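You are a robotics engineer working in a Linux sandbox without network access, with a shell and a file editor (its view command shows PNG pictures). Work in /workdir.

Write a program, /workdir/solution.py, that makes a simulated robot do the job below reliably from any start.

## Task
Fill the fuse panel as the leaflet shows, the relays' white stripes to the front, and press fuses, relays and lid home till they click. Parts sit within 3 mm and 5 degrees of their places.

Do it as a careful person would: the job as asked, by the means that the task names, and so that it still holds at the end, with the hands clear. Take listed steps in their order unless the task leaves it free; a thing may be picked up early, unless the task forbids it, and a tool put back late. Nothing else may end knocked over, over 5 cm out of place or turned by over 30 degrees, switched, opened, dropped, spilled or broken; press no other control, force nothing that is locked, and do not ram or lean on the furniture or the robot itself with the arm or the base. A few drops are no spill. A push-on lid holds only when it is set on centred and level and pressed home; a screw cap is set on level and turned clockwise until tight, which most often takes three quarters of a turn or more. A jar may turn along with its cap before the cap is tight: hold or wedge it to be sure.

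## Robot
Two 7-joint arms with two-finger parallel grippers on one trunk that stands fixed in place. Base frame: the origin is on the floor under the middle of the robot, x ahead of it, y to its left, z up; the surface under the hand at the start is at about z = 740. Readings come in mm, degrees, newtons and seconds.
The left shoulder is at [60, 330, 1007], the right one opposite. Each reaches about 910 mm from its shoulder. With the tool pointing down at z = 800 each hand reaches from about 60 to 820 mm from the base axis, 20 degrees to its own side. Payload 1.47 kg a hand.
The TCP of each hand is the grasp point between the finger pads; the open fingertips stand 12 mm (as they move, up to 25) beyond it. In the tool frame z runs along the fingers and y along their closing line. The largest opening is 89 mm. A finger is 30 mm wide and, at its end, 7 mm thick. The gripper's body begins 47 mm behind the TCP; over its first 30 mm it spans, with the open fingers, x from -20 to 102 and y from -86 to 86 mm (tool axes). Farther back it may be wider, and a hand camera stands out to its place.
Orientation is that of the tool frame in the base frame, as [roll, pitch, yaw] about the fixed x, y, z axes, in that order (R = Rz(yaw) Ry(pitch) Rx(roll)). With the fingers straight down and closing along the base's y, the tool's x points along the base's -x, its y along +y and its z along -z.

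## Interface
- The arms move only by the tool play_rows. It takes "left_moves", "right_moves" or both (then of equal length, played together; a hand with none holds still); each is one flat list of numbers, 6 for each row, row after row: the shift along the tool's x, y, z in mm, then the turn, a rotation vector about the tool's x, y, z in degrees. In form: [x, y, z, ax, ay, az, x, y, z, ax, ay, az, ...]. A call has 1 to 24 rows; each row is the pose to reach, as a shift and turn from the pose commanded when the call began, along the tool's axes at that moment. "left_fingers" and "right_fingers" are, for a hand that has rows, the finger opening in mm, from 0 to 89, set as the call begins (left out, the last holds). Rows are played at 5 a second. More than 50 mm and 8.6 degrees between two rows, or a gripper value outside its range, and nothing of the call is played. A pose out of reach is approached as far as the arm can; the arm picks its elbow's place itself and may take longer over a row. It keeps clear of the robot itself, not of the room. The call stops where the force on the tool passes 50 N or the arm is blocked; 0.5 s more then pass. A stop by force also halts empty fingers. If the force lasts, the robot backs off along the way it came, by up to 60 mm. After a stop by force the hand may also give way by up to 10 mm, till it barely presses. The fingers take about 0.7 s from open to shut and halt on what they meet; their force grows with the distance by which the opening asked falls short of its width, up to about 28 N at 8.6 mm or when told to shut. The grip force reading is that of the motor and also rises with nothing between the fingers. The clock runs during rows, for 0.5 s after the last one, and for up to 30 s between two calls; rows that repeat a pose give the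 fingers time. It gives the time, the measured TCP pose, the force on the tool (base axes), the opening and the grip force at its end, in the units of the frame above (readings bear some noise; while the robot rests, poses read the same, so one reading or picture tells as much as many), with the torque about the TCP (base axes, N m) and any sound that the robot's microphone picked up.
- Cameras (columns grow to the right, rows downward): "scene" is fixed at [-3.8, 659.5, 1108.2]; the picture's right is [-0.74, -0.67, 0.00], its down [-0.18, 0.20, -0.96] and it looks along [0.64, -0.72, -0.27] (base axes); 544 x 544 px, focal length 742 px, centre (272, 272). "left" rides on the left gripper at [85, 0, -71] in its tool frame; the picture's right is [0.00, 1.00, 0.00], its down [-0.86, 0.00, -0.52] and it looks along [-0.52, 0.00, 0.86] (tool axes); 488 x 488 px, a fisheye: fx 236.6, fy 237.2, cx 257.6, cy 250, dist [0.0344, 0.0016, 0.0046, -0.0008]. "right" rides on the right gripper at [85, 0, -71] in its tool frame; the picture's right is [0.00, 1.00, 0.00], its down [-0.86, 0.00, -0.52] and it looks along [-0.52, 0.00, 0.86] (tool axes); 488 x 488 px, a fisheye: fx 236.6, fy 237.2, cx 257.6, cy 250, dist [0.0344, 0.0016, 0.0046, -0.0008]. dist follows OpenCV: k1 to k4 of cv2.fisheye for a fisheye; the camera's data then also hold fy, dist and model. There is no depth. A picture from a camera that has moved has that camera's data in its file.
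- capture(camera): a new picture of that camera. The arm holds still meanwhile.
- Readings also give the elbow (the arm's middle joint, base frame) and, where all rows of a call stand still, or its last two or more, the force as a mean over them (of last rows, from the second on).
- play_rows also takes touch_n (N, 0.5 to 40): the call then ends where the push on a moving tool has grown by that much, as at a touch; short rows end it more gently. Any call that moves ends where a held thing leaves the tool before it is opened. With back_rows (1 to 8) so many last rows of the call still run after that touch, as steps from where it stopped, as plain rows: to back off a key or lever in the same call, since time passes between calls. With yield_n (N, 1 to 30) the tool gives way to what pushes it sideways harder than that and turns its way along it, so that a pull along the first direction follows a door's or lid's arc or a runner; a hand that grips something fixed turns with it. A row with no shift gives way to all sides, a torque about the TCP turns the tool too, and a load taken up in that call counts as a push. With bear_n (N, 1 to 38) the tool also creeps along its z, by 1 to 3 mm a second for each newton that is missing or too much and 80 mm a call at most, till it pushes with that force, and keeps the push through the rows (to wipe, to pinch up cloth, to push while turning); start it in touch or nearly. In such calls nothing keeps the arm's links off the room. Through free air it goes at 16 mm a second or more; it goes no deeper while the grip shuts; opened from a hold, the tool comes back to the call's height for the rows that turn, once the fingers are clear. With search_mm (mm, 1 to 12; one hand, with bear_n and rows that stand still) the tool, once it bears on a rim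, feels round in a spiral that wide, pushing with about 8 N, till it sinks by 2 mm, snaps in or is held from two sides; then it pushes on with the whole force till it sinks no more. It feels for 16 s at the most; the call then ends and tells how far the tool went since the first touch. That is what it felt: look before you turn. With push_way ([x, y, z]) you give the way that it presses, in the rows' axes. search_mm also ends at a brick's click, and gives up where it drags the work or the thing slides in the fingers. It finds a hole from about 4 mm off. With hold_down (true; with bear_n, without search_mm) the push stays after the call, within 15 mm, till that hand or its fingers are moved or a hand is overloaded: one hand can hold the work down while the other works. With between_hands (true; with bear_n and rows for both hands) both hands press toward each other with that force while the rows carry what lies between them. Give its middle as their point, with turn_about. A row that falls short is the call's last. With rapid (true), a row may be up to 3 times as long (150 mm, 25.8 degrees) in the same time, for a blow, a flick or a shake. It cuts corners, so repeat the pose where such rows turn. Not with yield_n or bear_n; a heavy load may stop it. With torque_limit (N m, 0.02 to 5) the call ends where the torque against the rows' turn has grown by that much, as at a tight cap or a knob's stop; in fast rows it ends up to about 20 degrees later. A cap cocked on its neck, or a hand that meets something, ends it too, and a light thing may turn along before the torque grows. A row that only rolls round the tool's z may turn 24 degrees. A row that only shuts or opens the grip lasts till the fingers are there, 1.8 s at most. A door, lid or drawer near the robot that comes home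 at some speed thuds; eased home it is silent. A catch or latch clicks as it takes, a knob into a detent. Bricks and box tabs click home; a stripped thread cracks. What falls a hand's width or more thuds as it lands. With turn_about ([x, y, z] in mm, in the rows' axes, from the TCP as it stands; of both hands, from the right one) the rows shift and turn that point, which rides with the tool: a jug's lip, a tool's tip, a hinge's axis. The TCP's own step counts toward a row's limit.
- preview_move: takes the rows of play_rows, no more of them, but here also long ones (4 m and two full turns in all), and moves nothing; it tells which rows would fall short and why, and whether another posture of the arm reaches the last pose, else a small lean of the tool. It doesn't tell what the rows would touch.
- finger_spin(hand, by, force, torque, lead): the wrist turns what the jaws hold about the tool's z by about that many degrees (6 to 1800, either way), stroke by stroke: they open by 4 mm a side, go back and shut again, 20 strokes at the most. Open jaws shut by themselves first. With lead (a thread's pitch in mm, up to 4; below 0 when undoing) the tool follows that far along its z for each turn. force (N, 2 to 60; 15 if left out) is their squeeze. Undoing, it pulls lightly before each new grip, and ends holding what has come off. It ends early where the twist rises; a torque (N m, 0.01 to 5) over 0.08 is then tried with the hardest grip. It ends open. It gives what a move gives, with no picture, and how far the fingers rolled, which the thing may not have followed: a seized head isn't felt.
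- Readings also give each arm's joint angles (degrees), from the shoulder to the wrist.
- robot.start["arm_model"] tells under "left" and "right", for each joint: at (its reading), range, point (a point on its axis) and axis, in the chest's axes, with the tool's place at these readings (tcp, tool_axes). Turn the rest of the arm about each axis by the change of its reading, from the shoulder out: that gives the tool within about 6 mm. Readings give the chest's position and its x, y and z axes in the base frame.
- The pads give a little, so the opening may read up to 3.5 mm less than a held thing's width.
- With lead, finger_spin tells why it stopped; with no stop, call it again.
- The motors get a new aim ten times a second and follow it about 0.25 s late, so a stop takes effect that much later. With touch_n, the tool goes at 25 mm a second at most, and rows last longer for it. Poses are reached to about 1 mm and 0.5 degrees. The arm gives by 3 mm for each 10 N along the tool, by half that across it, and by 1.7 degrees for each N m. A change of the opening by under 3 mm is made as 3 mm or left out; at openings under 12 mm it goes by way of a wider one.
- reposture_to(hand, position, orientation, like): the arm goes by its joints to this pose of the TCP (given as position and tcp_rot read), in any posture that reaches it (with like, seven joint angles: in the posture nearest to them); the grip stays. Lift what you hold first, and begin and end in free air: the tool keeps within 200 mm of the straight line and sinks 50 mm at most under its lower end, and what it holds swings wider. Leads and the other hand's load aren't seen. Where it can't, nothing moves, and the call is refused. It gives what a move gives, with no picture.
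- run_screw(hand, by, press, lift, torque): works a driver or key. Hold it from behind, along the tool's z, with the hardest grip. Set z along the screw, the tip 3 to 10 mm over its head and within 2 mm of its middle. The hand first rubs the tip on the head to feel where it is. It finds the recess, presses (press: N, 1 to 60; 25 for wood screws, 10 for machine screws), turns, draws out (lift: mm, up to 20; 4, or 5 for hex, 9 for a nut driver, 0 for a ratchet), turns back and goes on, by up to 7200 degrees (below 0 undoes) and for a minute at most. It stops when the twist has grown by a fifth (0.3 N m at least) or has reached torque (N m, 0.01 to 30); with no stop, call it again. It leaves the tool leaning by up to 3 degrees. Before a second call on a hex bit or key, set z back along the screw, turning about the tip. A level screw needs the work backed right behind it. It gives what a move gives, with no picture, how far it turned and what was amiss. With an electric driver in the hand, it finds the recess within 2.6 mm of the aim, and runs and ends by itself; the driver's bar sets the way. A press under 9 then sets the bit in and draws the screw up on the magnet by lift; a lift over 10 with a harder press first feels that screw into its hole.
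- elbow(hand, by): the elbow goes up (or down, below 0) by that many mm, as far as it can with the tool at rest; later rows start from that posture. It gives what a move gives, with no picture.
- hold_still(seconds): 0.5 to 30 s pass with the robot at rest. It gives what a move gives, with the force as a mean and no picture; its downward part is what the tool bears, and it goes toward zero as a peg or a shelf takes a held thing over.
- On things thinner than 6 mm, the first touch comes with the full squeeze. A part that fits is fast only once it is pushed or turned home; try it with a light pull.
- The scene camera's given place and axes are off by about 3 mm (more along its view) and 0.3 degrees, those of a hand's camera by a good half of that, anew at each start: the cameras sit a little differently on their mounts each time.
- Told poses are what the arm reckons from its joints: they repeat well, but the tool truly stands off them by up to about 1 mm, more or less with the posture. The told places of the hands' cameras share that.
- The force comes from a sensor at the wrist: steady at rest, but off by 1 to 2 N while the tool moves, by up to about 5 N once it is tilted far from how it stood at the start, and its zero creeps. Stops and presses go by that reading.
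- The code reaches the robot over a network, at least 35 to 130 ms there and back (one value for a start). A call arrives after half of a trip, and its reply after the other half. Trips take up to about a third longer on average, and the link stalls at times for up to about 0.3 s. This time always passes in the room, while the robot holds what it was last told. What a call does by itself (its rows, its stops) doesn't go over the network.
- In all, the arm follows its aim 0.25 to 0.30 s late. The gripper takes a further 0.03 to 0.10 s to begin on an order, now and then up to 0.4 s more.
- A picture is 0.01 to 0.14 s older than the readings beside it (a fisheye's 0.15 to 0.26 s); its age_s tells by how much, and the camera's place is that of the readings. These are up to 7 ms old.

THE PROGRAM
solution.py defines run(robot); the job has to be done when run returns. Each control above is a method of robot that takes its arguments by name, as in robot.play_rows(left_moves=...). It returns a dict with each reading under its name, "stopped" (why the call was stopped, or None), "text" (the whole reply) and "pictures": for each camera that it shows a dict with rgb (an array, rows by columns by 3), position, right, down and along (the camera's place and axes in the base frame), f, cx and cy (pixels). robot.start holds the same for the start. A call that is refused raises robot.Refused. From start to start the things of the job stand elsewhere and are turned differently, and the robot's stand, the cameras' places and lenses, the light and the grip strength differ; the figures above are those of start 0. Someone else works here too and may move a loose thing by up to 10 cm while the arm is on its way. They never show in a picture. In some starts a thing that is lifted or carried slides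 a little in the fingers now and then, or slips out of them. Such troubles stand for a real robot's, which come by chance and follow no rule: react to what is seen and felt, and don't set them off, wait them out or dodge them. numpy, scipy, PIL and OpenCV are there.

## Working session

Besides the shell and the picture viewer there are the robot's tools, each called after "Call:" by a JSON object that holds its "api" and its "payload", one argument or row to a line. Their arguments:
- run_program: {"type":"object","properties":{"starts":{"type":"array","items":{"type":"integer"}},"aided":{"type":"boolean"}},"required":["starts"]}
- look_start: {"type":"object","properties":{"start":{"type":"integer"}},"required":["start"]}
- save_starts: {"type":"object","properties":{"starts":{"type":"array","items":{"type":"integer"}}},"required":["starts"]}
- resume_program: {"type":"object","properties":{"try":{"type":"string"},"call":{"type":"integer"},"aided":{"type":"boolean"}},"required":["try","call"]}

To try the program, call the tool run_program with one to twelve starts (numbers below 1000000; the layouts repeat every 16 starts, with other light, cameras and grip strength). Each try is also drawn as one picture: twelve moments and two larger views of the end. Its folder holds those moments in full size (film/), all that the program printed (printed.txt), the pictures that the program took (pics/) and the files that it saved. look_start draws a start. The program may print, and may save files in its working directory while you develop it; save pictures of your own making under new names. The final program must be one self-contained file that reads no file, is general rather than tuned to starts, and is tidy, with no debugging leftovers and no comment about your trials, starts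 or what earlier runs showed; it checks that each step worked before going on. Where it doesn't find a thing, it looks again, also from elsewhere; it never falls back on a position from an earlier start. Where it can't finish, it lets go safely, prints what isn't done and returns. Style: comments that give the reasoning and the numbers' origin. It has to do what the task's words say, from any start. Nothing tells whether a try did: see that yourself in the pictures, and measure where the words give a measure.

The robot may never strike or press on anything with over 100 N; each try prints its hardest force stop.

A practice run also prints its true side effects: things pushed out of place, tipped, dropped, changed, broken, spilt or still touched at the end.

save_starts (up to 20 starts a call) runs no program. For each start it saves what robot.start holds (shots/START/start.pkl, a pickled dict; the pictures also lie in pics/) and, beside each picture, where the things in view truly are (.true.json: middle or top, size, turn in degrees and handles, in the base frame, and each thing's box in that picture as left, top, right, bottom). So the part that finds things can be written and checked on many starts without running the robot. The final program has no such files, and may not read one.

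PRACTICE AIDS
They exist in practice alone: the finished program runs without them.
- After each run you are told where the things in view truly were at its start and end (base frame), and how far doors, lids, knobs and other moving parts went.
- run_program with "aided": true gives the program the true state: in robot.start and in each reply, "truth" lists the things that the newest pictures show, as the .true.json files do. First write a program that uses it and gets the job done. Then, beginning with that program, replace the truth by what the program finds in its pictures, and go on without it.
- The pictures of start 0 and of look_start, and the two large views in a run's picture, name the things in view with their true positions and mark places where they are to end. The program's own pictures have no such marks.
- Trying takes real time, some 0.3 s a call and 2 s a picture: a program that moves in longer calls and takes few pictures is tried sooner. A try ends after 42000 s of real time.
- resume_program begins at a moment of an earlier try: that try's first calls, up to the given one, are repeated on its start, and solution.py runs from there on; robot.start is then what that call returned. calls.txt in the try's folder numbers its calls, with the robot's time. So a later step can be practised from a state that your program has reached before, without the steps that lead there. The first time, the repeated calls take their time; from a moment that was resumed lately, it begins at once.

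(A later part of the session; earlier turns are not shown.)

```bash
cd /workdir; cat src/44_find.py src/48_grips.py
```

```text
# ------------------------------------------------------------------ finding parts

# Heights at which a part may rest: table, long holder, short holder, panel, lid.
FLOORS = (TABLE_Z, 754.0, 760.0, PANEL_Z, 785.0)
HOLDERS = {"blade": 754.0, "maxi": 760.0}
LYING, UPTURNED = turn([90, 0, 0]), turn([180, 0, 0])
WORKPLACE = Pose([575, -110, 0], spin(-90)), 1140, 610     # what the arms can work on
# In a plan: the height at which a part shows best, the radius that it fills, and that of a
# ring which is clear of it.
BLOBS = {"relay": (760, 11, 36), "maxi": (765, 7, 30), "blade": (760, 4, 19), "lid": (785, 50, 150)}


class Part:
    def __init__(self, kind, colour, pose, pictures=()):
        self.kind, self.colour, self.pose = kind, colour, pose
        self.pictures = list(pictures)           # of it and its surroundings
        self.shape = SHAPES[kind]

    @property
    def middle(self):
        return self.pose.at(self.shape.middle)

    @property
    def upright(self):
        return self.pose.R[2, 2] > .5

    @property
    def upturned(self):
        return self.pose.R[2, 2] < -.5

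    def hull(self, margin):
        """Corners of a box round the body and its pins."""
        shape = self.shape
        return self.pose.at([(x * (shape.width / 2 + margin), y * (shape.depth / 2 + margin), z)
                             for x in (-1, 1) for y in (-1, 1)
                             for z in (-shape.pins - margin, shape.height + margin)])

    def contains(self, points):
        shape = self.shape
        local = self.pose.inverse().at(points) - shape.middle
        return (2 * abs(local) < [shape.width, shape.depth, shape.height]).all(-1)

    def placed(self, middle, axes):
        """The same part with the middle of its body elsewhere, and with other axes."""
        return Part(self.kind, self.colour, Pose(middle - axes @ self.shape.middle, axes), self.pictures)


def sightings(pictures, kind, colour, panel, on_panel, area=WORKPLACE):
    """Patches of this part's colour and size, as (score, place), the likeliest first."""
    height, inner, outer = BLOBS[kind]
    frame, width, depth = area
    pitch = max(1.5, inner / 5)
    points = Pose([*frame.p[:2], height], frame.R).at(grid(width, depth, pitch))
    from_panel = panel.inverse().at(points)
    over_panel = (abs(from_panel[..., :2]) < [118, 68]).all(-1)      # with a margin for its height
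    radius = np.linalg.norm(grid(2.4 * outer, 2.4 * outer, pitch), axis=-1)
    disc, ring = radius < inner, abs(radius - outer) < .15 * outer

    def mean_over(kernel, image):
        return cv2.filter2D(image, -1, kernel / kernel.sum())

    total, weights = 0, 1e-3
    for picture in pictures:
        pixels = picture.project(points)
        like = around = np.nan_to_num(picture.sample(pixels, likeness(picture, colour)))
        if colour == "white":                    # in the midst of grey or black it is lettering
            around = np.nan_to_num(picture.sample(pixels, likeness(picture, "grey")))
        # On the panel only solid patches count: the printed frames are 2.4 mm wide.
        solid = on_panel * cv2.morphologyEx(like, cv2.MORPH_OPEN, np.ones((4, 4)))
        patch = (mean_over(disc, np.where(over_panel, solid, like))
                 - 1.5 * mean_over(ring, np.where(over_panel, solid, around)))
        # The steepest view of a place counts most.
        weight = (unit(picture.pose.p - points)[..., 2] ** 8
                  * mean_over(disc, picture.sample(pixels, picture.clear)) ** 4)
        total, weights = total + weight * patch, weights + weight
    score = cv2.GaussianBlur(total / weights, (0, 0), .6 * inner / pitch)
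    score[(from_panel[..., 1] > LEAFLET_BEHIND + 20) & (abs(points[..., 1]) < LEAFLET_HALF)] = 0
    found = []
    while score.max() > .12 and len(found) < 5:
        found.append((score.max(), points.reshape(-1, 3)[score.argmax()]))
        score[np.linalg.norm(points - found[-1][1], axis=-1) < 1.4 * outer] = 0
    return found


def colour_share(part, pictures, colour):
    """How much of the faces of a part in this pose has a colour, from 0 to 1."""
    points, normals = part.pose.at(part.shape.patches), part.shape.normals @ part.pose.R.T
    total, weights = 0, 1e-3
    for picture in pictures:
        pixels = picture.project(points)
        facing = np.einsum("fpk,fk->fp", unit(picture.pose.p - points), normals)
        weight = ramp(facing * picture.sample(pixels, picture.clear), .1, 1)
        total += np.nansum(weight * picture.sample(pixels, likeness(picture, colour)))
        weights += weight.sum()
    return total / weights


def shows_colour(part, pictures):
    """How surely, from 0 to 1, a part in this pose has its colour."""
    shares = {colour: colour_share(part, pictures, colour) for colour in (*HUES, "white", "grey")}
    hue = max(HUES, key=shares.get)
    if shares[hue] > .4 * shares["grey"]:
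        return float(hue == part.colour)
    if part.colour == "white":
        return ramp(shares["white"] / (shares["grey"] + 1e-3), .1, .5)
    if part.colour == "grey":
        # Glare and lettering only ever lighten, so the darkest view of the upper face tells:
        # grey has -0.05 or more, black under -0.3. But pins on top cast shadows.
        face = part.middle + UP * part.shape.height / 2 + grid(18, 18, 1.5)
        shade = min(np.percentile(picture.sample(picture.project(face), picture.colours)[..., 2],
                                  50 if part.upturned else 15) for picture in pictures)
        return ramp(shade, -.33, -.1)
    return float(part.colour == "black")         # the grey relay is home before that is asked


def stripe_contrast(relay, pictures):
    """How much lighter a relay is all along its stripe's place than on either side of it."""
    lines = relay.pose.at([[(x, y, relay.shape.height) for x in (-9, -5, -2, 2, 5, 9)]
                           for y in (-10, -12.9, -7.1)])
    contrasts = [0]
    for picture in pictures:
        stripe, *beside = picture.sample(picture.project(lines), picture.colours)[..., 2]
        contrasts.append(stripe.min() - np.mean(beside, 1).max())
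    return max(contrasts)


def pins_shown(part, pictures):
    """How much bare metal shows where the pins of a part in this pose would be."""
    shape, total = part.shape, 0
    points = np.array([(x * shape.width, y * shape.depth, -z * shape.pins)
                       for x in (-.3, -.15, .15, .3) for y in (-.25, 0, .25) for z in (.35, .55, .75)])
    for picture in pictures:
        metal = picture.sample(picture.project(part.pose.at(points)),
                               likeness(picture, "white") + .5 * likeness(picture, "grey"))
        total += np.nansum(metal * shape.shows(points, part.pose.inverse().at(picture.pose.p)))
    return total / len(points) / len(pictures)


def examine(pictures, kind, colour, spot, panel):
    """How surely (0 to 1) the first picture shows such a part at a spot, and that part.

    Each way of resting is tried at its own height; the second picture tells them apart.
    """
    shape, pixel = SHAPES[kind], pictures[0].project(spot)
    if kind == "lid":
        rests, spread = [(np.eye(3), TABLE_Z + shape.height / 2)], (25, 25, 1, 0, 0, 50)
    elif kind == "relay":                        # its body is as good as a cube
        rests = [(np.eye(3), floor + shape.height / 2 + pins)
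                 for floor in (TABLE_Z, PANEL_Z) for pins in (0, shape.pins)]
        spread = (5, 5, 3, 0, 0, 30)
    else:
        rests = ([(np.eye(3), HOLDERS[kind] + shape.height / 2)]
                 + [(LYING, floor + shape.depth / 2) for floor in FLOORS]
                 + [(UPTURNED, floor + shape.height / 2) for floor in (TABLE_Z, PANEL_Z)])
        spread = (3, 3, 1.5, 0, 0, 55)
        half_in = PANEL_Z + .6 * shape.pins + shape.height / 2       # only a socket holds it so
        x, y, _ = panel.inverse().at(pictures[0].at_height(pixel, half_in))
        if any(np.hypot(x - socket[2], y - socket[3]) < 8 for socket in LEAFLET):
            rests.append((np.eye(3), half_in))
    fits = []
    for axes, height in rests:
        axes = spin(-90) @ axes
        guess = Pose(pictures[0].at_height(pixel, height) - axes @ shape.middle, axes)
        fits.append(search(shape, pictures, colour, guess, spread, count=700))
    pose, scores = max(fits, key=lambda fit: WEIGHTS @ fit[1])
    part = Part(kind, colour, refine(shape, pictures, pose, pose, (1, 1, 1, 0, 0, 3)), pictures)
    if kind == "relay" or abs(part.pose.R[2, 2]) < .5:
        part = which_way_round(part, pictures)
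    x, y, z = panel.inverse().at(part.middle)
    if abs(x) < 103 and abs(y) < 54 and z < 0:   # a corner of the panel itself
        fit = 0
    elif abs(x) < 112 and abs(y) < 62:           # its print scores up to 1.9, a part on it 2 to 3
        fit = ramp(WEIGHTS @ scores, 1.5, 2.2) * ramp(scores[0], .1, .3)
    else:                                        # a true outline scores 0.37 or more
        fit = ramp(WEIGHTS @ scores, .8, 1.2) * ramp(scores[0], .2, .38)
    return min(fit, shows_colour(part, pictures)), part


def which_way_round(part, pictures):
    """An outline leaves open where stripe and pins are: look for them."""
    turns = [spin(angle) @ part.pose.R for angle in (0, 90, 180, 270)]
    # On its pins, a relay has its middle 24.6 mm above the table; else it is 13.7 mm.
    if part.kind == "relay" and part.middle[2] > TABLE_Z + 19:
        upright = max((part.placed(part.middle, axes) for axes in turns),
                      key=lambda relay: stripe_contrast(relay, pictures))
        if stripe_contrast(upright, pictures) > .12:     # a stripe gives 0.3 to 1, a plain face 0
            return upright
    options = [axes @ LYING for axes in turns] if part.kind == "relay" else turns[::2]
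    lying = max((part.placed(part.middle, axes) for axes in options),
                key=lambda tried: pins_shown(tried, pictures))
    if part.kind == "relay" and pins_shown(lying, pictures) < .38:    # pins give 0.55 or more
        return part.placed(part.middle, part.pose.R @ UPTURNED)
    return lying


def blocked(points, pictures):
    """How many points may lie in something: low ones through which no picture sees the table."""
    points = points[points[:, 2] < CLEAR_Z]
    free = np.zeros(len(points), bool)
    for picture in pictures:
        free |= picture.sample(picture.project(points), picture.bare) > .5
    return len(points) - free.sum()


# ------------------------------------------------------------------ grips
# Every part is taken by its ends, so that the fingers fit between its neighbours in the panel
# and the camera looks at it from behind. A grasp is the tool's pose in the part's frame.

# opening: before the grip; width: as read in the grip; floor: height of the fingers' lowest
# corner above the part's underside; seat: height of that underside above the panel when home;
# entry: the way from where the part meets the panel till it is home; hop: a little less than
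# the width of its funnel; probe: the force at which a part that has found its way has given.
Grip = namedtuple("Grip", "opening width floor seat entry hop probe")
GRIPS = {"relay": Grip(45, 28.4, 4, .8, 10.7, 1.9, 16),
         "maxi": Grip(41, 29.3, 4, .6, 12, 1.6, 15),
         "blade": Grip(27, 19.1, 2, .1, 6.4, 1.3, 9),
         "lid": Grip(85, 69.9, 48, -12, 12, 2.2, 9)}
# How far a load may be off the planned grasp (spreads for search: ahead, along the closing line
# and up): as it is taken, once it has pivoted between the pads, and once it has slid too.
TAKEN, PIVOTED, SLID = DOUBTS = ((2.5, .4, .5, .5, 1.2, .5), (1.5, .6, .7, .5, 10, .5),
                                 (2.5, .6, 4, .5, 10, .5))
SEEN = (1.5, 1.5, .3, 0, 0, 3)             # the same for a resting part, as examine tells it
LEANS = (10, 16, 22, 28, 34, 40, 46, 52)   # leaning the tool lets the arm reach farther
TIP_FROM, TIP_TO = -30, 60     # the widest leans at which camera and wrist keep off the table
# Leans: while a fuse is pivoted; that at which it would be upright as its blades reach the edge
# that turns it; and that at which it is upright once they have slid off that edge.
PIVOT_LEAN, PIVOT_EDGE, PIVOT_TO = 50, 22, 10


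def end_grasp(kind, lean):
    """For an upright part. The more the fingers lean, the nearer their corner comes to it."""
    grip, axes = GRIPS[kind], tool_axes(90, lean)
    ahead = min(SHAPES[kind].depth, 28) / 4 + 8 * max(0, 1 - lean / 45)
    corner = np.array([0, -ahead, grip.floor])
    return Pose(corner - axes @ [-15, 0, finger_length(grip.width)], axes)


def relay_grasp(relay, towards, lean):
    """For a relay however it rests: the fingertips at the middle of its body."""
    axes = tool_axes(towards, lean)
    return relay.pose.inverse() * Pose(relay.middle - 21 * axes[:, 2], axes)


def flat_grasp(fuse, towards):
    """For a fallen fuse: its cap 5 mm inside the fingers' corner, their tips 1 mm off the floor."""
    shape, axes = fuse.shape, tool_axes(towards, 0)
    cap = fuse.pose.at(UP * (shape.height - 1.5))
    corner = 10 if axes[:, 0] @ fuse.pose.R[:, 2] < -.5 else -10
    tip = finger_length(GRIPS[fuse.kind].width) + 1 - (1.5 if fuse.upturned else shape.depth / 2)
    return fuse.pose.inverse() * Pose(cap - axes @ [corner, 0, tip], axes)


def rough_grasps(part):
    """Grasps from all round, good only for shifting a part, as (awkwardness, grasp, opening).

    Pads that meet it askew turn it square as they shut. Upright fingers may take it by
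    either end of their width; leaning ones have only their lowest corner.
    """
    heights, hull = part.pose.at(part.shape.corners)[:, 2], part.hull(0)
    centre = np.append(hull.mean(0)[:2], max(heights.min() + 1, heights.max() - 14))
    in_slot = part.upright and part.kind in HOLDERS
    for angle in range(0, 360, 90 if in_slot else 15):
        towards = part.pose.yaw + 90 + angle
        span = np.ptp(hull @ level(towards + 90))
        for lean, back in ((0, 3), (0, 15), (0, 27), (20, 3), (40, 3)):
            axes = tool_axes(towards, lean)
            tool = Pose(centre - back * level(towards) - axes @ [-15, 0, finger_length(span)], axes)
            awkwardness = (abs(wrap(angle, 90)) + abs(wrap(angle, 180)) / 6 + lean / 2) / 5 + (back != 15)
            yield awkwardness, part.pose.inverse() * tool, span + 8
```

```bash
cd /workdir; cat src/50_hand.py dev/guard.py dev/main.py dev/stress.py; cat /tmp/ed.py; ls tools; cat tools/u.py tools/st.py tools/tr.sh
```

```text
# ------------------------------------------------------------------ the hands

# From arm_model: the last wrist joint is 247 mm behind the TCP, the one before it 76 mm
# beside that, and the stretched arm spans 649 mm. The rest is kept for the elbow.
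WRIST_BACK, WRIST_ASIDE, ARM_SPAN = 247.0, 76.0, 632.0
SHOULDER_OVER = 125.0                      # joint 1 stays under 100 unless the upper arm has flipped
CRUISE_Z = CLEAR_Z + 50                    # a relay's pins hang 42 mm below the TCP


def fingertips(opening):
    """The corners of the fingers' ends, in the tool frame."""
    return np.array([(x, side * (opening / 2 + y), finger_length(opening))
                     for x in (-15, 15) for side in (-1, 1) for y in (0, 7)])


def gripper_points(opening):
    """Points all over the gripper, in the tool frame, with a few mm to spare."""
    tip, half = finger_length(opening), opening / 2
    fingers = [(x, side * (half + y), tip - z) for x in range(-15, 16, 5) for side in (-1, 1)
               for y, z in ((2, 0), (9, 0), (10, 14), (18, 20), (26, 40), (42, 60))]
    body = [(x, y, z) for x, half_width, z in ((-25, 60, -47), (30, 60, -47), (70, 28, -45), (108, 28, -45),
                                               (118, 28, -80), (-45, 50, -90), (-50, 40, -130))
            for y in np.linspace(-half_width, half_width, 5)]
    return np.array(fingers + body)


class Hand:
    def __init__(self, robot, name):
        self.robot, self.name = robot, name
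        self.side = 1 if name == "left" else -1
        self.shoulder = np.array([60.0, 330.0 * self.side, 1007.0])
        self.rest = Pose([420, self.side * 570, 1000], tool_axes(self.side * 35, 10))
        self.mount = np.zeros(6)         # its camera's error, see calibrate
        self.table = self.panel = None   # the table's colour and the panel's pose, as it sees them
        self.load = None                 # the part that it holds, posed in the tool frame
        self.least_width = 0             # with the fingers nearer than this, the load is gone
        self.lost_at = None              # where a load slipped out
        self.clicked = False             # whether a fit was heard to snap
        self.tare = np.zeros(3)          # the force that it read in free air before a push
        self.read(robot.start)

    def read(self, reply):
        def value(key):
            return np.array(reply[f"{self.name}_{key}"], float)
        axes = Rotation.from_euler("xyz", value("tcp_rot"), degrees=True).as_matrix()
        self.pose = Pose(value("position"), axes)
        self.force, self.joints = value("wrist_force"), value("joint angles")
        self.width = float(value("width"))
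        self.stopped, self.text = reply["stopped"], reply["text"]
        self.clicked |= "snap" in self.text

    def call(self, control, **arguments):
        try:
            self.read(getattr(self.robot, control)(**arguments))
        except self.robot.Refused as refusal:
            raise Trouble(f"the robot refused: {refusal}") from refusal

    def split(self, pose):
        """An orientation as a tilt (rotation vector) and the camera's heading before it.

        Also gives the heading from the shoulder to the wrist: with the camera on that
        side, joint 7 is in the middle of its range.
        """
        fingers = pose.R[:, 2]
        tilt = unit(np.cross(-UP, fingers)) * np.degrees(np.arccos(np.clip(-fingers[2], -1, 1)))
        outward = heading(pose.p - WRIST_BACK * fingers - self.shoulder)
        return tilt, outward + wrap(heading(turn(-tilt) @ pose.R[:, 0]) - outward), outward

    def reaches(self, pose, least=150, slack=0):
        """Whether the arm gets there, with room in joint 7, clear of leaflet and parked hand.

        least is the span to which the arm may fold; under 260 its elbow has to swing aside.
        """
        fingers = pose.R[:, 2]
        wrist = pose.p - WRIST_BACK * fingers - self.shoulder
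        lengthwise = wrist @ fingers
        span = np.hypot(lengthwise, np.linalg.norm(wrist - lengthwise * fingers) - WRIST_ASIDE)
        _, camera, outward = self.split(pose)
        # A lean across the arm rolls joint 5, and joint 7 has to make up for it.
        off = abs(camera - outward)
        roll = max(off, off + 1.15 * lean_of(pose.R) * np.sin(np.radians(off)))
        nose = pose.at([120, 0, -60])            # the camera's far end
        behind = self.panel.inverse().at(nose)[1] if self.panel else 0
        return (least < span < ARM_SPAN + slack and off < 130 and roll < 150
                and self.side * pose.p[1] > -330 - slack
                and (behind < LEAFLET_BEHIND + .7 * (nose[2] - TABLE_Z) or abs(nose[1]) > LEAFLET_HALF))

    def path(self, goal, step):
        """Poses on a straight line to the goal, turning the way joint 7 allows."""
        tilt, camera, outward = self.split(self.pose)
        wound = outward + self.side * self.joints[6]
        camera = wound + wrap(camera - wound)
        new_tilt, new_camera, _ = self.split(goal)
        angle = np.hypot(np.linalg.norm(new_tilt - tilt), new_camera - camera)
        count = int(max(np.linalg.norm(goal.p - self.pose.p) / step, angle / 7.5)) + 1
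        return [Pose(self.pose.p + share * (goal.p - self.pose.p),
                     turn(tilt + share * (new_tilt - tilt))
                     @ tool_axes(camera + share * (new_camera - camera), 0))
                for share in np.arange(1, count + 1) / count]

    def play(self, poses, fingers=None, **options):
        """One call. Rows count from the commanded pose, which in free air is the read one."""
        steps = [self.pose.inverse() * pose for pose in poses]
        options[self.name + "_moves"] = [float(number) for step in steps
                                         for number in (*step.p, *turn_vector(step.R))]
        if fingers is not None:
            options[self.name + "_fingers"] = float(fingers)
        self.call("play_rows", **options)
        if self.load and self.width < self.least_width:
            self.lost_at, self.load = self.pose.at(self.load.middle), None
            raise Trouble("it slipped out of the fingers")

    def move(self, goal, fingers=None, step=40.0):
        """Go to a pose through free air and come to rest there."""
        may_unwind = goal.p[2] > CRUISE_Z - 5
        for _ in range(5):
            poses = self.path(goal, step)
            self.play((poses + poses[-1:])[:24], fingers)
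            if self.stopped:
                trouble = Trouble(f"the {self.name} hand was stopped: {self.stopped}")
                if self.load:
                    self.grip(0)                 # tells whether the load is still there
                raise trouble
            if may_unwind and abs(self.joints[0]) > SHOULDER_OVER and self.pose.p[2] > CRUISE_Z - 5:
                self.unwind()
                may_unwind = False
            off = self.pose.inverse() * goal
            if np.linalg.norm(off.p) < 2 and np.linalg.norm(turn_vector(off.R)) < 1:
                return
        raise Trouble(f"the {self.name} hand does not get to {goal.p.round()}")

    def raised(self, pose):
        """The pose, lifted so far that gripper and load pass over everything on the table."""
        height = CRUISE_Z + (35 if self.load and self.load.kind == "lid" else 0)
        return pose.moved(UP * max(0, height - pose.p[2]))

    def rise(self):
        if self.raised(self.pose).p[2] > self.pose.p[2] + 8:
            self.move(self.raised(self.pose), step=15)

    def travel(self, goal, fingers=None):
        """Up, across and down to a pose."""
        self.rise()
        self.move(self.raised(goal), fingers, step=30 if self.load else 40)
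        if self.pose.p[2] > goal.p[2] + 2:
            self.move(goal, step=15)

    def feel_down(self, depth, step, force):
        """Lower the tool, but stop at a touch; tells whether there was one."""
        count, start = int(np.ceil(depth / step)), self.pose
        self.play([start.moved(-UP * depth * (row + 1) / count) for row in range(count)], touch_n=force)
        return bool(self.stopped)

    def grip(self, opening):
        self.play([self.pose] * 4, opening)

    def unwind(self):
        """The arm may go on with its wrist or its shoulder flipped over: set that right."""
        if (abs(self.joints[[0, 2, 4]]) < [SHOULDER_OVER, 75, 75]).all() and self.joints[5] > 5:
            return
        # Out at its own side the arm has most room for it. If refused even there, it goes on as it is.
        for start in (self.pose.moved(UP * max(0, 930 - self.pose.p[2])), self.rest):
            self.play(self.path(start, 30)[:24])
            place = [520.0, float(np.clip(self.pose.p[1], -400, 400)), 950.0]
            outward = heading(place - self.shoulder)
            angles = Rotation.from_matrix(tool_axes(outward, 10)).as_euler("xyz", degrees=True)
            with suppress(Trouble):
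                return self.call("reposture_to", hand=self.name, position=place, orientation=angles.tolist(),
                                 like=[float(-self.side * outward), 20, 0, 110, 0, 45, 0])

    def park(self):
        """Out of the other hand's way, and clear of the work."""
        if np.linalg.norm(self.pose.p - self.rest.p) > 10:
            self.travel(self.rest)
            self.unwind()
            self.travel(self.rest)

    def picture(self):
        # A picture is 0.2 s old, and the arm still creeps by half a mm after a move.
        self.call("hold_still", seconds=.5)
        data = self.robot.capture(camera=self.name)["pictures"][self.name]
        picture = Picture(data, self.pose, self.width, self.mount)
        picture.hand = self
        table = relate_to_table(picture, self.table)
        self.table = table if self.table is None else self.table
        return picture

    def view(self, target, height, aside=0, beyond=0, swing=0, lean=16):
        """A pose with the camera so far above a target, to its left and beyond it; or None.

        The fingers hide what lies more than 27 degrees behind the tool's axis, so where the
        arm needs a greater lean to get there, the camera looks from the near side.
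        """
        towards = heading(target - self.shoulder) + swing
        leans = sorted(range(0, 57, 4), key=lambda angle: abs(angle - lean))
        for least, further, tried in product((260, 150), (0, 35, 70), leans):    # for what is near the shoulder
            axes = tool_axes(towards, tried)
            ahead = min(beyond + further, height * np.tan(np.radians(20 - tried)))
            pose = Pose(target + spin(towards) @ [ahead, aside, height] - axes @ CAMERA, axes)
            pose = pose.moved(UP * max(0, CLEAR_Z + 32 - pose.p[2]))
            if self.reaches(pose, least):
                return pose
        return None

    def calibrate(self, close, far):
        """Find the camera mount's error and the panel's pose; tells whether that worked.

        The panel has to lie alike in all the close pictures. And the fingers have to show
        where they are, for a load is centred between them.
        """
        seen = [(picture, fit_panel(picture, self.panel)) for picture in close]
        seen = [(picture, picture.pose.inverse() * pose) for picture, pose in seen if pose]
        if len(seen) < 3:
            return False
        column = np.median([picture.finger_column() for picture in close + far])

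        def misfit(x):
            # Weights: a mount is good to 3 mm and 0.25 degrees, a told pose to 0.5 and 0.15.
            errors = [x[:3] / 3, x[3:6] / .25]
            for picture, local in seen:
                picture.remount(x[:6])
                pose = picture.pose * local
                fingers = picture.project(picture.tool.at([15, 0, finger_length(0) - 3.5]))
                errors += [(pose.p - [x[6], x[7], PANEL_Z]) / .5,
                           turn_vector(pose.R @ spin(-x[8])) / .15, [(fingers[0] - column) / .3]]
            return np.concatenate(errors)

        x = least_squares(misfit, [0] * 6 + [*self.panel.p[:2], self.panel.yaw], loss="soft_l1").x
        self.mount, self.panel = x[:6], Pose([x[6], x[7], PANEL_Z], spin(x[8]))
        for picture in far:
            picture.remount(self.mount)
        return True

# ---- development harness
import pickle, time
np.set_printoptions(precision=2,suppress=True,linewidth=200)
class Guard:
    def __init__(s,robot,calls=2500,seconds=2400):
        s._r=robot; s.start=robot.start; s.Refused=robot.Refused; s.n=0; s.calls=calls; s.end=time.time()+seconds; s.truth=robot.start.get('truth'); s.last=robot.start
    def __getattr__(s,k):
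        f=getattr(s._r,k)
        def g(**kw):
            s.n+=1
            if s.n>s.calls or time.time()>s.end: raise SystemExit('budget spent')
            o=f(**kw)
            if 'truth' in o: s.truth=o['truth']
            if 'time_s' in o: s.last=o
            return o
        return g
def dump(pic,tag,**kw):
    return dict(tag=tag,rgb=pic.rgb.astype(np.uint8),f=pic.focal[0],fy=pic.focal[1],cx=pic.centre[0],cy=pic.centre[1],dist=pic.dist,position=pic.told.p,right=pic.told.R[:,0],down=pic.told.R[:,1],along=pic.told.R[:,2],tool=(pic.tool.p,pic.tool.R),**kw)
def fm(v,d=1): return ' '.join(('%%.%df'%d)%x for x in np.ravel(v))
def extra(h): return '; '.join(l for l in h.text.split('\n') if not l.startswith(('stops so far','left_','right_','chest','time_s','left joints','right joints')))[:200]
class Rec:
    def __init__(s,robot,*hands): s.D=[]; s.r=robot; s.h=hands
    def shot(s,h,tag):
        p=h.picture(); s.D.append(dump(p,tag,hand=h.name,width=h.width,q=h.joints,truth=s.r.truth))
        pickle.dump(dict(D=s.D,mount={h.name:h.mount for h in s.h}),open('D.pkl','wb')); return p
    def tr(s,name):
        return [(t['centre'],t['yaw'],t.get('tilt')) for t in s.r.truth if t['name']==name]

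# ---- dev tracing
import sys, os, traceback
_LOG=[]; _G={}
_print=print
def _say(*a):
    r=_G.get('r')
    with open('trace.txt','a') as f: _print('[%d %.0fs]'%(r.n,r.last['time_s']) if r else '',*a,file=f)
def print(*a): _say('>>>',*a)
def _truth(kind,colour,near):
    r=_G['r']
    T=[t for t in (r.truth or []) if (t['name'].startswith(colour+' '+kind) if kind!='lid' else 'lid' in t['name'])]
    return min(T,key=lambda t:np.linalg.norm(np.array(t['centre'])-near)) if T else None
def _cmp(part,pose=None):
    pose=pose or part.pose; sh=part.shape
    c=pose.at(UP*((sh.height-sh.pins)/2 if part.kind!='lid' else 32)); t=_truth(part.kind,part.colour,c)
    return 'at %s yaw %.0f tilt %.0f'%(fm(c),pose.yaw,np.degrees(np.arccos(np.clip(pose.R[2,2],-1,1))))+(' | err %s yaw %s tilt %s'%(fm(c-t['centre']),t['yaw'],t['tilt']) if t else '')
def _wrap(owner,name,after=None,before=None):
    f=owner[name] if isinstance(owner,dict) else getattr(owner,name)
    def g(*a,**k):
        if before: before(*a,**k)
        o=f(*a,**k)
        if after: after(o,*a,**k)
        return o
    if isinstance(owner,dict): owner[name]=g
    else: setattr(owner,name,g)
def _pic(p,h):
    r=_G['r']; _G['T']=r.truth; p.k=_G['k']=_G.get('k',-1)+1
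    tag='>'.join([f.name for f in traceback.extract_stack() if f.name in ('survey','prepare','inspect','pick','measure','seat','look_round','raise_fuse','verify','press_home')][-2:])
    e=dump(p,tag,hand=h.name,width=h.width,q=h.joints,truth=r.truth,mount=h.mount.copy(),table=h.table,call=r.n,step=_G.get('step'),load=h.load and (h.load.pose.p,h.load.pose.R),panel=h.panel and (h.panel.p,h.panel.R))
    e['rgb']=cv2.imencode('.png',e['rgb'])[1].tobytes()
    with open('P.pkl','ab') as f: pickle.dump(e,f)
def _search(o,shape,pictures,colour,guess,*a,**k):
    _G.setdefault('sc',[]).append('%.1f'%(WEIGHTS@o[1]))
    with open('S.pkl','ab') as f: pickle.dump((_G['k'],'search',(guess.p,guess.R),(o[0].p,o[0].R),float(WEIGHTS@o[1])),f)
def _refine(o,shape,pictures,pose,prior,*a,**k):
    with open('S.pkl','ab') as f: pickle.dump((_G['k'],'refine',(prior.p,prior.R),(o.p,o.R),0),f)
def _sc(): s=_G.get('sc',[]); _G['sc']=[]; return '('+' '.join(s if len(s)<4 else sorted(s)[:-3:-1])+')'
def _install(job,*step): _G['step']=step; _say('=====',*step)
def _measure0(job,h,d): _G['was']=h.load.pose
def _measure(o,job,h,d):
    w,n=_G['was'],h.load.pose; tip=-UP*h.load.shape.pins
    _say('measure #%d'%_G['k'],_sc(),'tip moved',fm(n.at(tip)-w.at(tip)),'turn',fm(turn_vector(n.R@w.R.T)),_cmp(h.load,h.pose*n))
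def _press0(job,h,goal,*a): _G['trace']=[]; _G['goal']=goal; _G['f0']=None
def _play(o,h,poses,*a,**k):
    if 'trace' in _G:
        if _G['f0'] is None: _G['f0']=h.force
        _G['trace'].append((h.pose.p-_G['goal'].p,h.force-_G['f0']))
    x=extra(h); st=[l for l in h.text.split('\n') if l.startswith('stops so far')]
    if st and st[0].split('hardest')[-1]!=_G.get('stops') and 'hardest' in st[0]: _G['stops']=st[0].split('hardest')[-1]; _say('   #',st[0][:150],[f.name for f in traceback.extract_stack()][-7:-2])
    if x and 'as much as was asked' not in x and not ('snap' in x and 'trace' in _G): _say('   !',h.name,x,'at',fm(h.pose.p,0),'lean %.0f head %.0f'%(lean_of(h.pose.R),h.pose.yaw),'q',fm(h.joints,0),'elbow',fm(_G['r'].last[h.name+'_elbow'],0))
def _press(o,job,h,goal,*a):
    T=_G.pop('trace'); i=[k for k,t in enumerate(T) if t[1][2]>1.8]; i=i[0] if i else len(T)-1
    _say('press','CLICK' if h.clicked else 'in' if o[1] else 'miss','xy',fm(T[i][0][:2]),'|',' '.join('%.1f/%.0f'%(p[2],F[2]) for p,F in T[i:i+5]+T[i+6:-2:3]+[max(T,key=lambda t:t[1][2])]),'side %.1f'%max(np.hypot(*F[:2]) for p,F in T),'drift %.1f'%max(np.hypot(*(p-T[i][0])[:2]) for p,F in T[i:]),_st(goal.p))
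def _st(near):
    t=_truth(*_G['step'][:2],near); return 'true %s t%s'%(fm(t['centre'],0),t['tilt']) if t else ''
_wrap(Hand,'picture',_pic); _wrap(Hand,'play',_play); _wrap(globals(),'search',_search); _wrap(globals(),'refine',_refine)
_wrap(Hand,'calibrate',lambda o,h,*a:_say('calib',o,h.name,fm(h.mount,2),fm(h.panel.p),'%.2f'%h.panel.yaw))
_wrap(globals(),'examine',lambda o,ps,k,c,spot,pn:_say('examine',[p.k for p in ps],fm(spot[:2],0),_sc(),'sure %.2f'%o[0],_cmp(o[1])))
_wrap(Job,'resists',lambda o,job,h:_say('  resists',o))
_wrap(Job,'push_home',None,lambda *a:_say('push_home'))
_wrap(Job,'survey',None,lambda job,n:_say('survey',n))
_wrap(Job,'install',None,_install); _wrap(Job,'measure',_measure,_measure0); _wrap(Job,'press',_press,_press0)
_wrap(Job,'pick',lambda o,job,h,part,g,*a:_say('picked #%d'%_G['k'],h.name,'lean %.0f'%lean_of(h.pose.R),'head %.0f'%h.pose.yaw,_sc(),'w',h.width,_cmp(part),'q',fm(h.joints,0)))
_wrap(Job,'put_down',lambda o,job,h,spot,axes:_say('put down',fm(spot[:2],0),'lean %.0f'%lean_of(axes),'head %.0f'%heading(axes[:,0]),'q',fm(h.joints,0)))
def _fp(o,p,pose):
    if _G.get('step'): _say('  panel #%d'%_G['k'],o and (fm(o.at([*_G['step'][2:],0])-pose.at([*_G['step'][2:],0])),round(o.yaw-pose.yaw,2)))
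_wrap(globals(),'fit_panel',_fp)
_rec=Job.recover
def _recover(job):
    for h in job.hands:
        if h.lost_at is not None: _say('  lost at',fm(h.lost_at,0),h.name,extra(h))
    _rec(job)
Job.recover=_recover
_run=run
def run(robot):
    _G['r']=Guard(robot,4000,3300); t0=time.time()
    try: _run(_G['r'])
    except BaseException: _say(traceback.format_exc()[-700:]); raise
    finally: _say('end real %.0f'%(time.time()-t0),'pictures',_G.get('k'),'step',_G.get('step'))
SKIP=[]
_inst=Job.install
def _install2(job,*step):
    if step[:2] in SKIP or step[0] in SKIP: return
    _inst(job,*step)
Job.install=_install2
_call=Hand.call
def _call2(h,control,**k):
    try: _call(h,control,**k)
    except Trouble as t: _say('   refused',control,h.name,str(t)[-50:],'at',fm(h.pose.p,0),'q',fm(h.joints,0)); raise
Hand.call=_call2
_wrap(Job,'free_up',None,lambda job,part:_say('free_up'))
_wrap(Job,'shift_fuse',None,lambda job,*a:_say('shift_fuse'))

# ---- stress: let go of each part once somewhere on its way
_rng=np.random.default_rng(); _DROP={}
_seat=Job.seat
def _seat2(job,hand,x,y,doubt):
    step=_G['step']
    if step[0]!='lid' and not _DROP.get(step):
        _DROP[step]=True; load=hand.load; u=_rng.random()
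        porch=job.porch(hand,(x,y)); hover=(job.home(load.kind,x,y,hand.panel)*load.pose.inverse()).moved(UP*(GRIPS[load.kind].entry+14))
        here=hand.raised(hand.pose); top=hand.raised(hover)
        if u<.5: how='approach'; goal=Pose(porch.p+_rng.uniform(.35,1)*(top.p-porch.p),porch.R)
        elif u<.62: how='hover'; goal=hover
        elif u<.74: how='lift'; goal=hand.pose.moved(UP*_rng.uniform(0,30))
        elif u<.9: how='carry'; P=hand.path(porch,20); goal=hand.raised(P[_rng.integers(max(1,len(P)//2))])
        else: how='near'; goal=Pose([_rng.uniform(320,390),hand.side*_rng.uniform(100,420),CRUISE_Z],tool_axes(0,5))
        try: hand.travel(goal)
        except Trouble as t: _say('drop move failed',t); raise
        hand.lost_at=hand.pose.at(load.middle); hand.load=None
        hand.grip(hand.width+5); hand.grip(0)
        raise Trouble('DROP '+how)
    return _seat(job,hand,x,y,doubt)
Job.seat=_seat2
_inst3=Job.install
def _install3(job,*step):
    try: _inst3(job,*step)
    except Trouble as t: _say('>>> GAVE UP',step,t); job.recover()
Job.install=_install3
def run(robot):
    _G['r']=Guard(robot,7000,7000); t0=time.time()
    try: _run(_G['r'])
    except BaseException: _say(traceback.format_exc()[-700:]); raise
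    finally: _say('end real %.0f'%(time.time()-t0),'pictures',_G.get('k'),'step',_G.get('step'))
def sub(path, old, new):
    path='/workdir/src/'+path
    s=open(path).read(); assert s.count(old)==1,(path,old,s.count(old)); open(path,'w').write(s.replace(old,new))
def between(path, first, last, new):
    path='/workdir/src/'+path
    s=open(path).read(); a=s.index(first); b=s.index(last,a); open(path,'w').write(s[:a]+new+s[b:])
GE,PI,PA,CO,SH,FI,GR,HA,JO='10_geometry.py 20_picture.py 30_panel.py 40_colour.py 42_shape.py 44_find.py 48_grips.py 50_hand.py 60_job.py'.split()
PAN.pkl
col.py
col2.py
drops.py
lf.py
meas_panel.py
sheet.py
st.py
t.py
t_ex.py
t_ex2.py
t_pick.py
tr.sh
u.py
v1.py
v10.py
v2.py
v3.py
v4.py
v5.py
v6.py
v7.py
v8.py
v9.py
v_ex.py
v_measure.py
v_pick.py
import sys,glob,pickle; sys.path.insert(0,'/workdir/tools')
from sheet import sheet
for _f in sorted(glob.glob('/workdir/src/*.py')): exec(compile(open(_f).read(),_f,'exec'))
np.set_printoptions(precision=3,suppress=True,linewidth=200)
def up(i,k): return cv2.resize(i,None,fx=k,fy=k,interpolation=cv2.INTER_CUBIC)
def gam(i,g=0.6): return (255*(np.clip(i,0,255)/255.)**g).astype(np.uint8)
def u8(i): return np.ascontiguousarray(np.clip(i,0,255).astype(np.uint8))
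def load(path):
    d=pickle.load(open(path if path.endswith('pkl') else path+'/D.pkl','rb')); out=[]
    for e in d['D']:
        p=Picture(e,Pose(*e['tool']),e['width'],e.get('mount',d['mount'][e['hand']])); p.tag=e['tag']; p.hand=e['hand']; p.e=e; out.append(p)
    known={}
    for p in out:
        t=relate_to_table(p,known.get(p.hand)); known.setdefault(p.hand,t)
    return out,d
RUNS=sorted(glob.glob('/workdir/runs/015_*'))+['/workdir/runs/014_start9']
def overlay(p,shape,poses,k=5,r=32,cols=((255,255,0),(0,255,255),(255,0,255))):
    c=p.project(poses[0].at(shape.middle)); c=np.clip(c.round().astype(int),r,488-r)
    im=np.ascontiguousarray(gam(up(p.rgb[c[1]-r:c[1]+r,c[0]-r:c[0]+r],k),.75))
    for pose,col in zip(poses,cols):
        eye=pose.inverse().at(p.pose.p)
        for a,b in shape.ends:
            if not shape.shows((a+b)/2,eye): continue
            X=a+np.linspace(0,1,7)[:,None]*(b-a); u=(p.project(pose.at(X))-(c-r)+.5)*k-.5
            for q in u: cv2.circle(im,tuple(int(v*16) for v in q),12,col,-1,cv2.LINE_AA,4)
    return im
def label(im,t):
    im=np.ascontiguousarray(im); cv2.putText(im,t,(3,12),0,.42,(0,0,0),3); cv2.putText(im,t,(3,12),0,.42,(255,255,255),1); return im
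def _all(path):
    out=[]
    with open(path,'rb') as f:
        while True:
            try: out.append(pickle.load(f))
            except EOFError: return out
class Run:
    def __init__(s,n):
        s.dir=glob.glob('/workdir/runs/%s*'%n)[0]; s.E=_all(s.dir+'/P.pkl'); s.S=_all(s.dir+'/S.pkl')
    def __getitem__(s,k):
        e=dict(s.E[k]); e['rgb']=cv2.imdecode(np.frombuffer(e['rgb'],np.uint8),1)
        p=Picture(e,Pose(*e['tool']),e['width'],e['mount']); relate_to_table(p,e['table']); p.e=e; p.k=k; p.tag=e['tag']; return p
    def fits(s,k): return [(w,Pose(*a),Pose(*b),sc) for kk,w,a,b,sc in s.S if kk==k]
    def ks(s,tag): return [k for k,e in enumerate(s.E) if e['tag'].endswith(tag)]
COL=dict(red=(255,0,0),blue=(0,80,255),green=(0,255,0),yellow=(255,255,0),orange=(255,128,0),grey=(110,110,110),white=(145,145,145))
def paint(p):
    o=np.zeros_like(p.rgb)
    for c,v in COL.items(): o+=np.nan_to_num(likeness(p,c))[...,None]*v
    o[p.clear<.5]=p.rgb[p.clear<.5]*[1,.5,1]+[30,0,30]
    return u8(o)
import re,glob,sys
# one line per part that needed more than the plain recovery
for t in sorted(glob.glob('/workdir/runs/%s*/trace.txt'%sys.argv[1])):
    L=open(t).read().split('\n'); parts=[]
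    for l in L:
        if '=====' in l: parts.append([l])
        elif parts: parts[-1].append(l)
    ok=0
    for P in parts:
        ev=[]
        for l in P[1:]:
            if '>>>' in l:
                m=l.split('>>>')[1].strip(); m=m.split(': ',1)[-1] if 'GAVE' not in m else 'GAVE UP'+m.split(')')[-1]
                ev.append(m.replace('the fingers met something on the way down','BUMP').replace('it is no longer where it was seen','GONE').replace('it slipped out of the fingers','SLIP').replace('the fingers ','')[:48])
            elif ' picked' in l: ev.append('p')
            elif 'free_up' in l: ev.append('F')
            elif 'shift_fuse' in l: ev.append('S')
            elif '] survey' in l: ev.append('survey')
            elif 'press miss' in l: ev.append('m')
            elif 'press CLICK' in l: ev.append('OK')
            elif 'resists False' in l: ev.append('loose')
            elif 'Traceback' in l or 'Error' in l: ev.append(l[-80:])
            elif 'hardest at' in l and int(re.search(r'hardest at (\d+)',l).group(1))>60: ev.append('HARD'+re.search(r'hardest at (\d+)',l).group(1))
        good=ev[-1:]==['OK']; ok+=good
        odd=[e for e in ev if e not in ('p','S','OK','F') and not e.startswith('DROP')]
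        if not good or len(odd)>int(sys.argv[2] if len(sys.argv)>2 else 1):
            out=[]
            for e in ev:
                if out and out[-1][0]==e: out[-1][1]+=1
                else: out.append([e,1])
            print('  ',' '.join(P[0].split()[:1]+P[0].split()[3:6]),':',', '.join(e+('*%d'%n if n>1 else '') for e,n in out)[:330])
    print(t.split('/')[-2],'ok',ok,'of',len(parts),L[-2][:60])
#!/bin/bash
# summary of traces: tools/tr.sh 032
for r in /workdir/runs/$1*; do t=$r/trace.txt
echo "== ${r##*/} picks $(grep -c ' picked' $t) click $(grep -c 'press CLICK' $t) in $(grep -c 'press in' $t) miss $(grep -c 'press miss' $t) push $(grep -c push_home $t) surveys $(grep -c survey $t) | $(tail -1 $t)"
grep -h '>>>\|  !\|lost at\|resists False\|Traceback\|Error' $t | grep -v "hardest press of base, trunk or arm so far: [0-9]* N at\|! [a-z]* heard: snap at" | cut -c1-${2:-250}
done
```

```bash
cd /workdir; ls runs | tail -20; grep -n "hardest at" runs/038_start20*/trace.txt | cut -c1-260; grep -n "hardest at 109" runs/038_start204/trace.txt | head -1
```

```text
035_start14
035_start15
035_start4
036_start100
036_start101
036_start102
036_start103
036_start104
036_start105
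036_start106
036_start107
037_start0
038_start200
038_start201
038_start202
038_start203
038_start204
038_start205
038_start206
038_start207
runs/038_start200/trace.txt:221:[2249 2757s]    # stops so far: 1, the hardest at 50 N ['seat', 'g', 'push_home', 'g', 'press']
runs/038_start201/trace.txt:67:[959 1226s]    # stops so far: 1, the hardest at 64 N ['g', 'put_down', 'travel', 'rise', 'move']
runs/038_start202/trace.txt:152:[1628 2173s]    # stops so far: 1, the hardest at 50 N ['seat', 'g', 'push_home', 'g', 'press']
runs/038_start204/trace.txt:202:[3273 3839s]    # stops so far: 1, the hardest at 79 N ['install', '_seat2', 'seat', 'travel', 'move']
runs/038_start204/trace.txt:215:[3383 3998s]    # stops so far: 2, the hardest at 109 N ['install', '_seat2', 'seat', 'travel', 'move']
runs/038_start205/trace.txt:95:[1522 1815s]    # stops so far: 1, the hardest at 66 N ['g', 'put_down', 'travel', 'rise', 'move']
215:[3383 3998s]    # stops so far: 2, the hardest at 109 N ['install', '_seat2', 'seat', 'travel', 'move']
```

```bash
cd /workdir; python3 tools/st.py 038 | cut -c1-300; cat tools/drops.py; cat /tmp/ex.py
```

```text
   [46 relay grey -66 : p, DROP approach, survey*3, GAVE UP it is nowhere to be seen
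   [1283 blade orange -49 : p, DROP lift, BUMP*2, S, F, p*2, OK
   [1462 blade yellow -15 : p, DROP approach, S, GONE, S, GONE, S, F, GONE, S, F, GONE, S, F, GONE, S, F, p, S, p*2, m, OK
   [2250 blade red -15 : p, DROP lift, p, the left hand does not get to [ 606. -115.  826., S, p*2, m, OK
038_start200 ok 13 of 14 [2647 3269s] end real 2670 pictures 414 step ('lid', 'black'
   [273 relay black 0 : p*3, DROP approach, survey*3, p, HARD64, the right hand was stopped: stopped in row 3 (ri, the right hand was stopped: stopped in row 5 (ri*3, survey*3, GAVE UP it is nowhere to be seen
   [1908 maxi green 75 : p, DROP approach, S, F, p, S, p*2, m, SLIP, S, F, p*2, m*4, it does not find its way in, the table is not where it should be set down*3, p, m*4, it does not find its way in, the table is not where it should be set down*3, p, m*4, it does not find its way in, the table is not
   [4359 blade red -83 : p, DROP approach, S, F, GONE, S, F, GONE, S, F, GONE, S, F, GONE, S, F, GONE, S, F, GONE, S, F, GONE, S, F, GONE, S, F, BUMP, S, F, GONE, S, shut to 0.0 mm, survey, S, F, BUMP, survey, p, OK
   [5072 blade orange -49 : p, DROP near, p, it has turned in the fingers, GONE, p, loose, the right hand does not get to [690. -81. 823.], p, m*4, loose, m*3, it does not find its way in, p, m*3, loose, m, it does not find its way in, GONE*2, S, F, p*2, m*3, loose, it does not find its way in, p, m
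038_start201 ok 4 of 7 [6661 8260s] end real 7000 pictures 915 step ('blade', 'oran
   [237 relay black 0 : p, DROP hover, the right hand was stopped: stopped in row 13 (r, survey, p*2, OK
   [486 relay green 66 : p, DROP approach, BUMP*2, F, p*4, OK
   [970 blade red -83 : p, DROP approach, BUMP*2, S, F, p*2, SLIP, S, F, BUMP, S, shut to 0.0 mm, S, shut to 0.0 mm, S, F, BUMP, survey, p, OK
   [1629 blade yellow -15 : p, DROP approach, S, F, GONE, S, F, GONE, S, F, GONE, S, F, GONE, S, F, GONE, S, F, GONE, S, F, GONE, S, F, BUMP, S, F, BUMP, S, F, BUMP, survey, S, F, BUMP, survey, p, OK
   [2566 blade red -15 : survey, S, shut to 0.0 mm, S, shut to 0.0 mm, S, F, BUMP, S, F, BUMP, survey, S, F, shut to 0.0 mm, survey, S, F, p*2, DROP approach, S, BUMP, S, BUMP, S, F, p, S, p, shut to 0.0 mm*2, S, F, p*2, OK
   [3596 blade yellow 19 : survey, p, DROP approach, p, it has turned in the fingers, shut to 0.0 mm*2, S, F, p*2, OK
038_start202 ok 14 of 14 [3971 5218s] end real 4173 pictures 662 step ('lid', 'black'
   [47 relay grey -66 : p, DROP hover, survey*2, F, BUMP, F, BUMP, survey, F, BUMP, survey*2, F, BUMP, survey*3, F, BUMP, survey*3, GAVE UP it is nowhere to be seen
   [3039 maxi green 75 : p, DROP approach, S, F, BUMP, S, F, BUMP, survey, S, F, shut to 0.0 mm, survey*2, S, F, BUMP, survey*2, S, F, BUMP, survey*3, GAVE UP it is nowhere to be seen
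   [4361 blade orange -49 : p, DROP approach, S, F, BUMP, S, F, BUMP, S, F, BUMP, S, F, GONE, S, F, BUMP, S, F, BUMP, S, F, BUMP, S, F, BUMP, S, F, GONE, S, F, BUMP, survey, S, F, BUMP, survey*2, S, F, BUMP, survey*2, S, BUMP, survey, BUMP, survey, S, BUMP, survey*2, S, BUMP, survey
038_start203 ok 4 of 7 [6481 7885s] end real 7000 pictures 1451 step ('blade', 'ora
   [49 relay grey -66 : p, DROP approach, survey*2, F, BUMP, survey*2, F, BUMP, survey, F, BUMP, survey*2, F, BUMP, survey*3, F, BUMP, survey*3, GAVE UP it is nowhere to be seen
   [2998 relay black 0 : GONE, p*2, DROP carry, p, the table is not where it should be set down, p, the right hand does not get to [ 717. -179.  833, p*3, HARD79, the right hand was stopped: stopped in row 2 (ri, p*3, HARD109, the right hand was stopped: stopped in row 2 (ri, p, SLIP, p, OK
   [3769 maxi green 75 : p, DROP hover, BUMP*2, survey, S, F, p*2, OK
   [4024 maxi blue 75 : p, DROP approach, F, BUMP, F, BUMP, survey, F, BUMP, survey, F, BUMP, survey, F, BUMP, survey, F, BUMP, survey, F, BUMP, survey, F, BUMP, F, BUMP, survey, F, BUMP, survey, F, BUMP, survey*2, F, BUMP, survey*3, F, BUMP, survey
038_start204 ok 3 of 5 [7001 8364s] end real 6693 pictures 1546 step ('maxi', 'blue
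   [47 relay grey -66 : p, DROP approach, survey*2, p*4, OK
   [699 relay black 0 : p, DROP approach, survey*3, p, HARD66, the right hand was stopped: stopped in row 3 (ri, the right hand was stopped: stopped in row 4 (ri*2, SLIP, the right hand was stopped: stopped in row 4 (ri*2, survey*3, shut to 24.5 mm, survey*3, p, the right hand was stopped: stopped i
   [4707 maxi green 75 : p, DROP near, p, loose*2, m*2, loose*2, it does not find its way in, p, loose, SLIP, S, p*2, loose*4, it does not find its way in, p, loose*4, it does not find its way in, p, m, loose*4, it does not find its way in, S, F, p*2, m*4, it does not find its way in, the table is n
038_start205 ok 2 of 4 [7001 8084s] end real 6707 pictures 1162 step ('maxi', 'gree
   [50 relay grey -66 : p, DROP approach, p*3, SLIP, GONE, survey, p*3, OK
   [790 relay green 66 : p*3, DROP hover, survey, the right hand was stopped: stopped in row 5 (ri, survey, p, OK
   [1057 maxi green 75 : p, DROP lift, shut to 34.4 mm, BUMP, shut to 34.4 mm*2, BUMP*2, shut to 34.4 mm*2, F, p, S, BUMP, S, shut to 34.4 mm, S, F, BUMP, survey*2, S, shut to 34.0 mm, survey*3, S, F, BUMP, S, F, BUMP, survey*2, S, F, p, S, BUMP, S, shut to 34.4 mm, survey, S, BUMP, GAVE UP too many
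   [2302 maxi blue 75 : p, DROP approach, survey*2, S, F, BUMP, survey*2, S, F, BUMP, survey*2, S, F, BUMP, survey*3, S, F, BUMP, survey*3, S, F, BUMP, survey*3, shut to 0.0 mm, the left hand was stopped: stopped in row 3 (lef, survey*3, S, BUMP, survey*2
038_start206 ok 3 of 5 [6952 8683s] end real 7002 pictures 1584 step ('maxi', 'blue
   [49 relay grey -66 : p, DROP hover, survey, the right hand does not get to [ 661. -220.  842, survey, the right hand does not get to [ 661. -220.  842, survey, the right hand does not get to [ 661. -220.  842, survey, the right hand does not get to [ 661. -220.  842, survey, the right hand does n
   [4327 maxi blue 75 : p, DROP carry, S, BUMP, S, BUMP, S, F, p*2, it has turned in the fingers, p, OK
   [4669 blade orange -49 : p, DROP carry, BUMP*3, p, loose*2, m*15, it does not find its way in, survey, S, p*2, OK
   [5400 blade yellow -15 : p, DROP hover, BUMP, S, F, GONE, S, F, p*2, OK
   [5614 blade blue 19 : p, DROP approach, S, F, BUMP, survey, p, OK
   [6156 blade red -15 : p, DROP lift, BUMP*2, S, F, p, S, p*2
038_start207 ok 10 of 12 [6332 7489s] end real 7000 pictures 1175 step ('blade', 'red
exec(open('/workdir/tools/u.py').read())
import re
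def cases(prefix):
    for d in sorted(glob.glob('/workdir/runs/%s*'%prefix)):
        n=d.split('/')[-1]; L=open(d+'/trace.txt').read().split('\n'); R=None; step=None
        for i,l in enumerate(L):
            if '=====' in l: step=l.split()[3:5]
            if 'lost at' in l:
                R=R or Run(n); call=int(l[1:].split()[0]); at=np.array([float(v) for v in l.split('lost at')[1].split()[:3]])
                ks=[k for k,e in enumerate(R.E) if e['call']>call]
                if not ks: continue
                rest=[]
                for q in L[i+1:]:
                    if '=====' in q or ' picked' in q: break
                    rest.append(q)
                trouble=sum('>>>' in q or '] survey' in q for q in rest)
                T=[t for k in ks[:3] for t in R.E[k]['truth'] or [] if t['name'].startswith(step[1]+' '+step[0])]
                t=min(T,key=lambda t:np.linalg.norm((t['centre']-at)[:2])) if T else None
                yield n,R,ks[0],step,at,t,trouble
if __name__=='__main__':
    ims=[]; tot=0
    for n,R,k,step,at,t,trouble in cases(sys.argv[1]):
        tot+=1
        if not trouble: continue
        p=R[k]; c=np.array(t['centre'] if t and np.linalg.norm((t['centre']-at)[:2])<150 else [*at[:2],770],float)
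        u=np.clip(p.project(c).round().astype(int),45,443)
        im=label(gam(up(p.rgb[u[1]-45:u[1]+45,u[0]-45:u[0]+45],2.3),.7),'%s #%d %s%s z%.0f t%s'%(n[9:],k,step[1][:3],step[0][:2],c[2],t and t['tilt']))
        ims.append(im)
    print(tot,len(ims))
    ims+=[np.zeros_like(ims[0])]*(-len(ims)%8)
    cv2.imwrite('/tmp/o.png',np.vstack([np.hstack(ims[i:i+8]) for i in range(0,len(ims),8)])[...,::-1])
exec(open('/workdir/tools/u.py').read())
import re
# re-run examine on logged picture sets for chosen steps
for n,pat in [a.split(':') for a in sys.argv[1:]]:
    R=Run(n); step=None
    for l in open(R.dir+'/trace.txt'):
        if '=====' in l: step=l.split()[3:5]
        m=re.search(r'examine \[([\d, ]+)\] (\S+) (\S+) .*sure ([\d.]+) at (\S+) (\S+) (\S+)(.*)',l)
        if not m or pat not in ' '.join(step): continue
        P=[R[int(k)] for k in m.group(1).split(',')]; pn=Pose(*P[0].e['panel'])
        sure,part=examine(P,step[0],step[1],np.array([float(m.group(2)),float(m.group(3)),BLOBS[step[0]][0]]),pn)
        print(n[4:],P[0].k,'was',m.group(4),'now %.2f'%sure,part.middle.round(),'up %.0f'%part.pose.R[2,2],m.group(8).split('|')[-1][:50])
```

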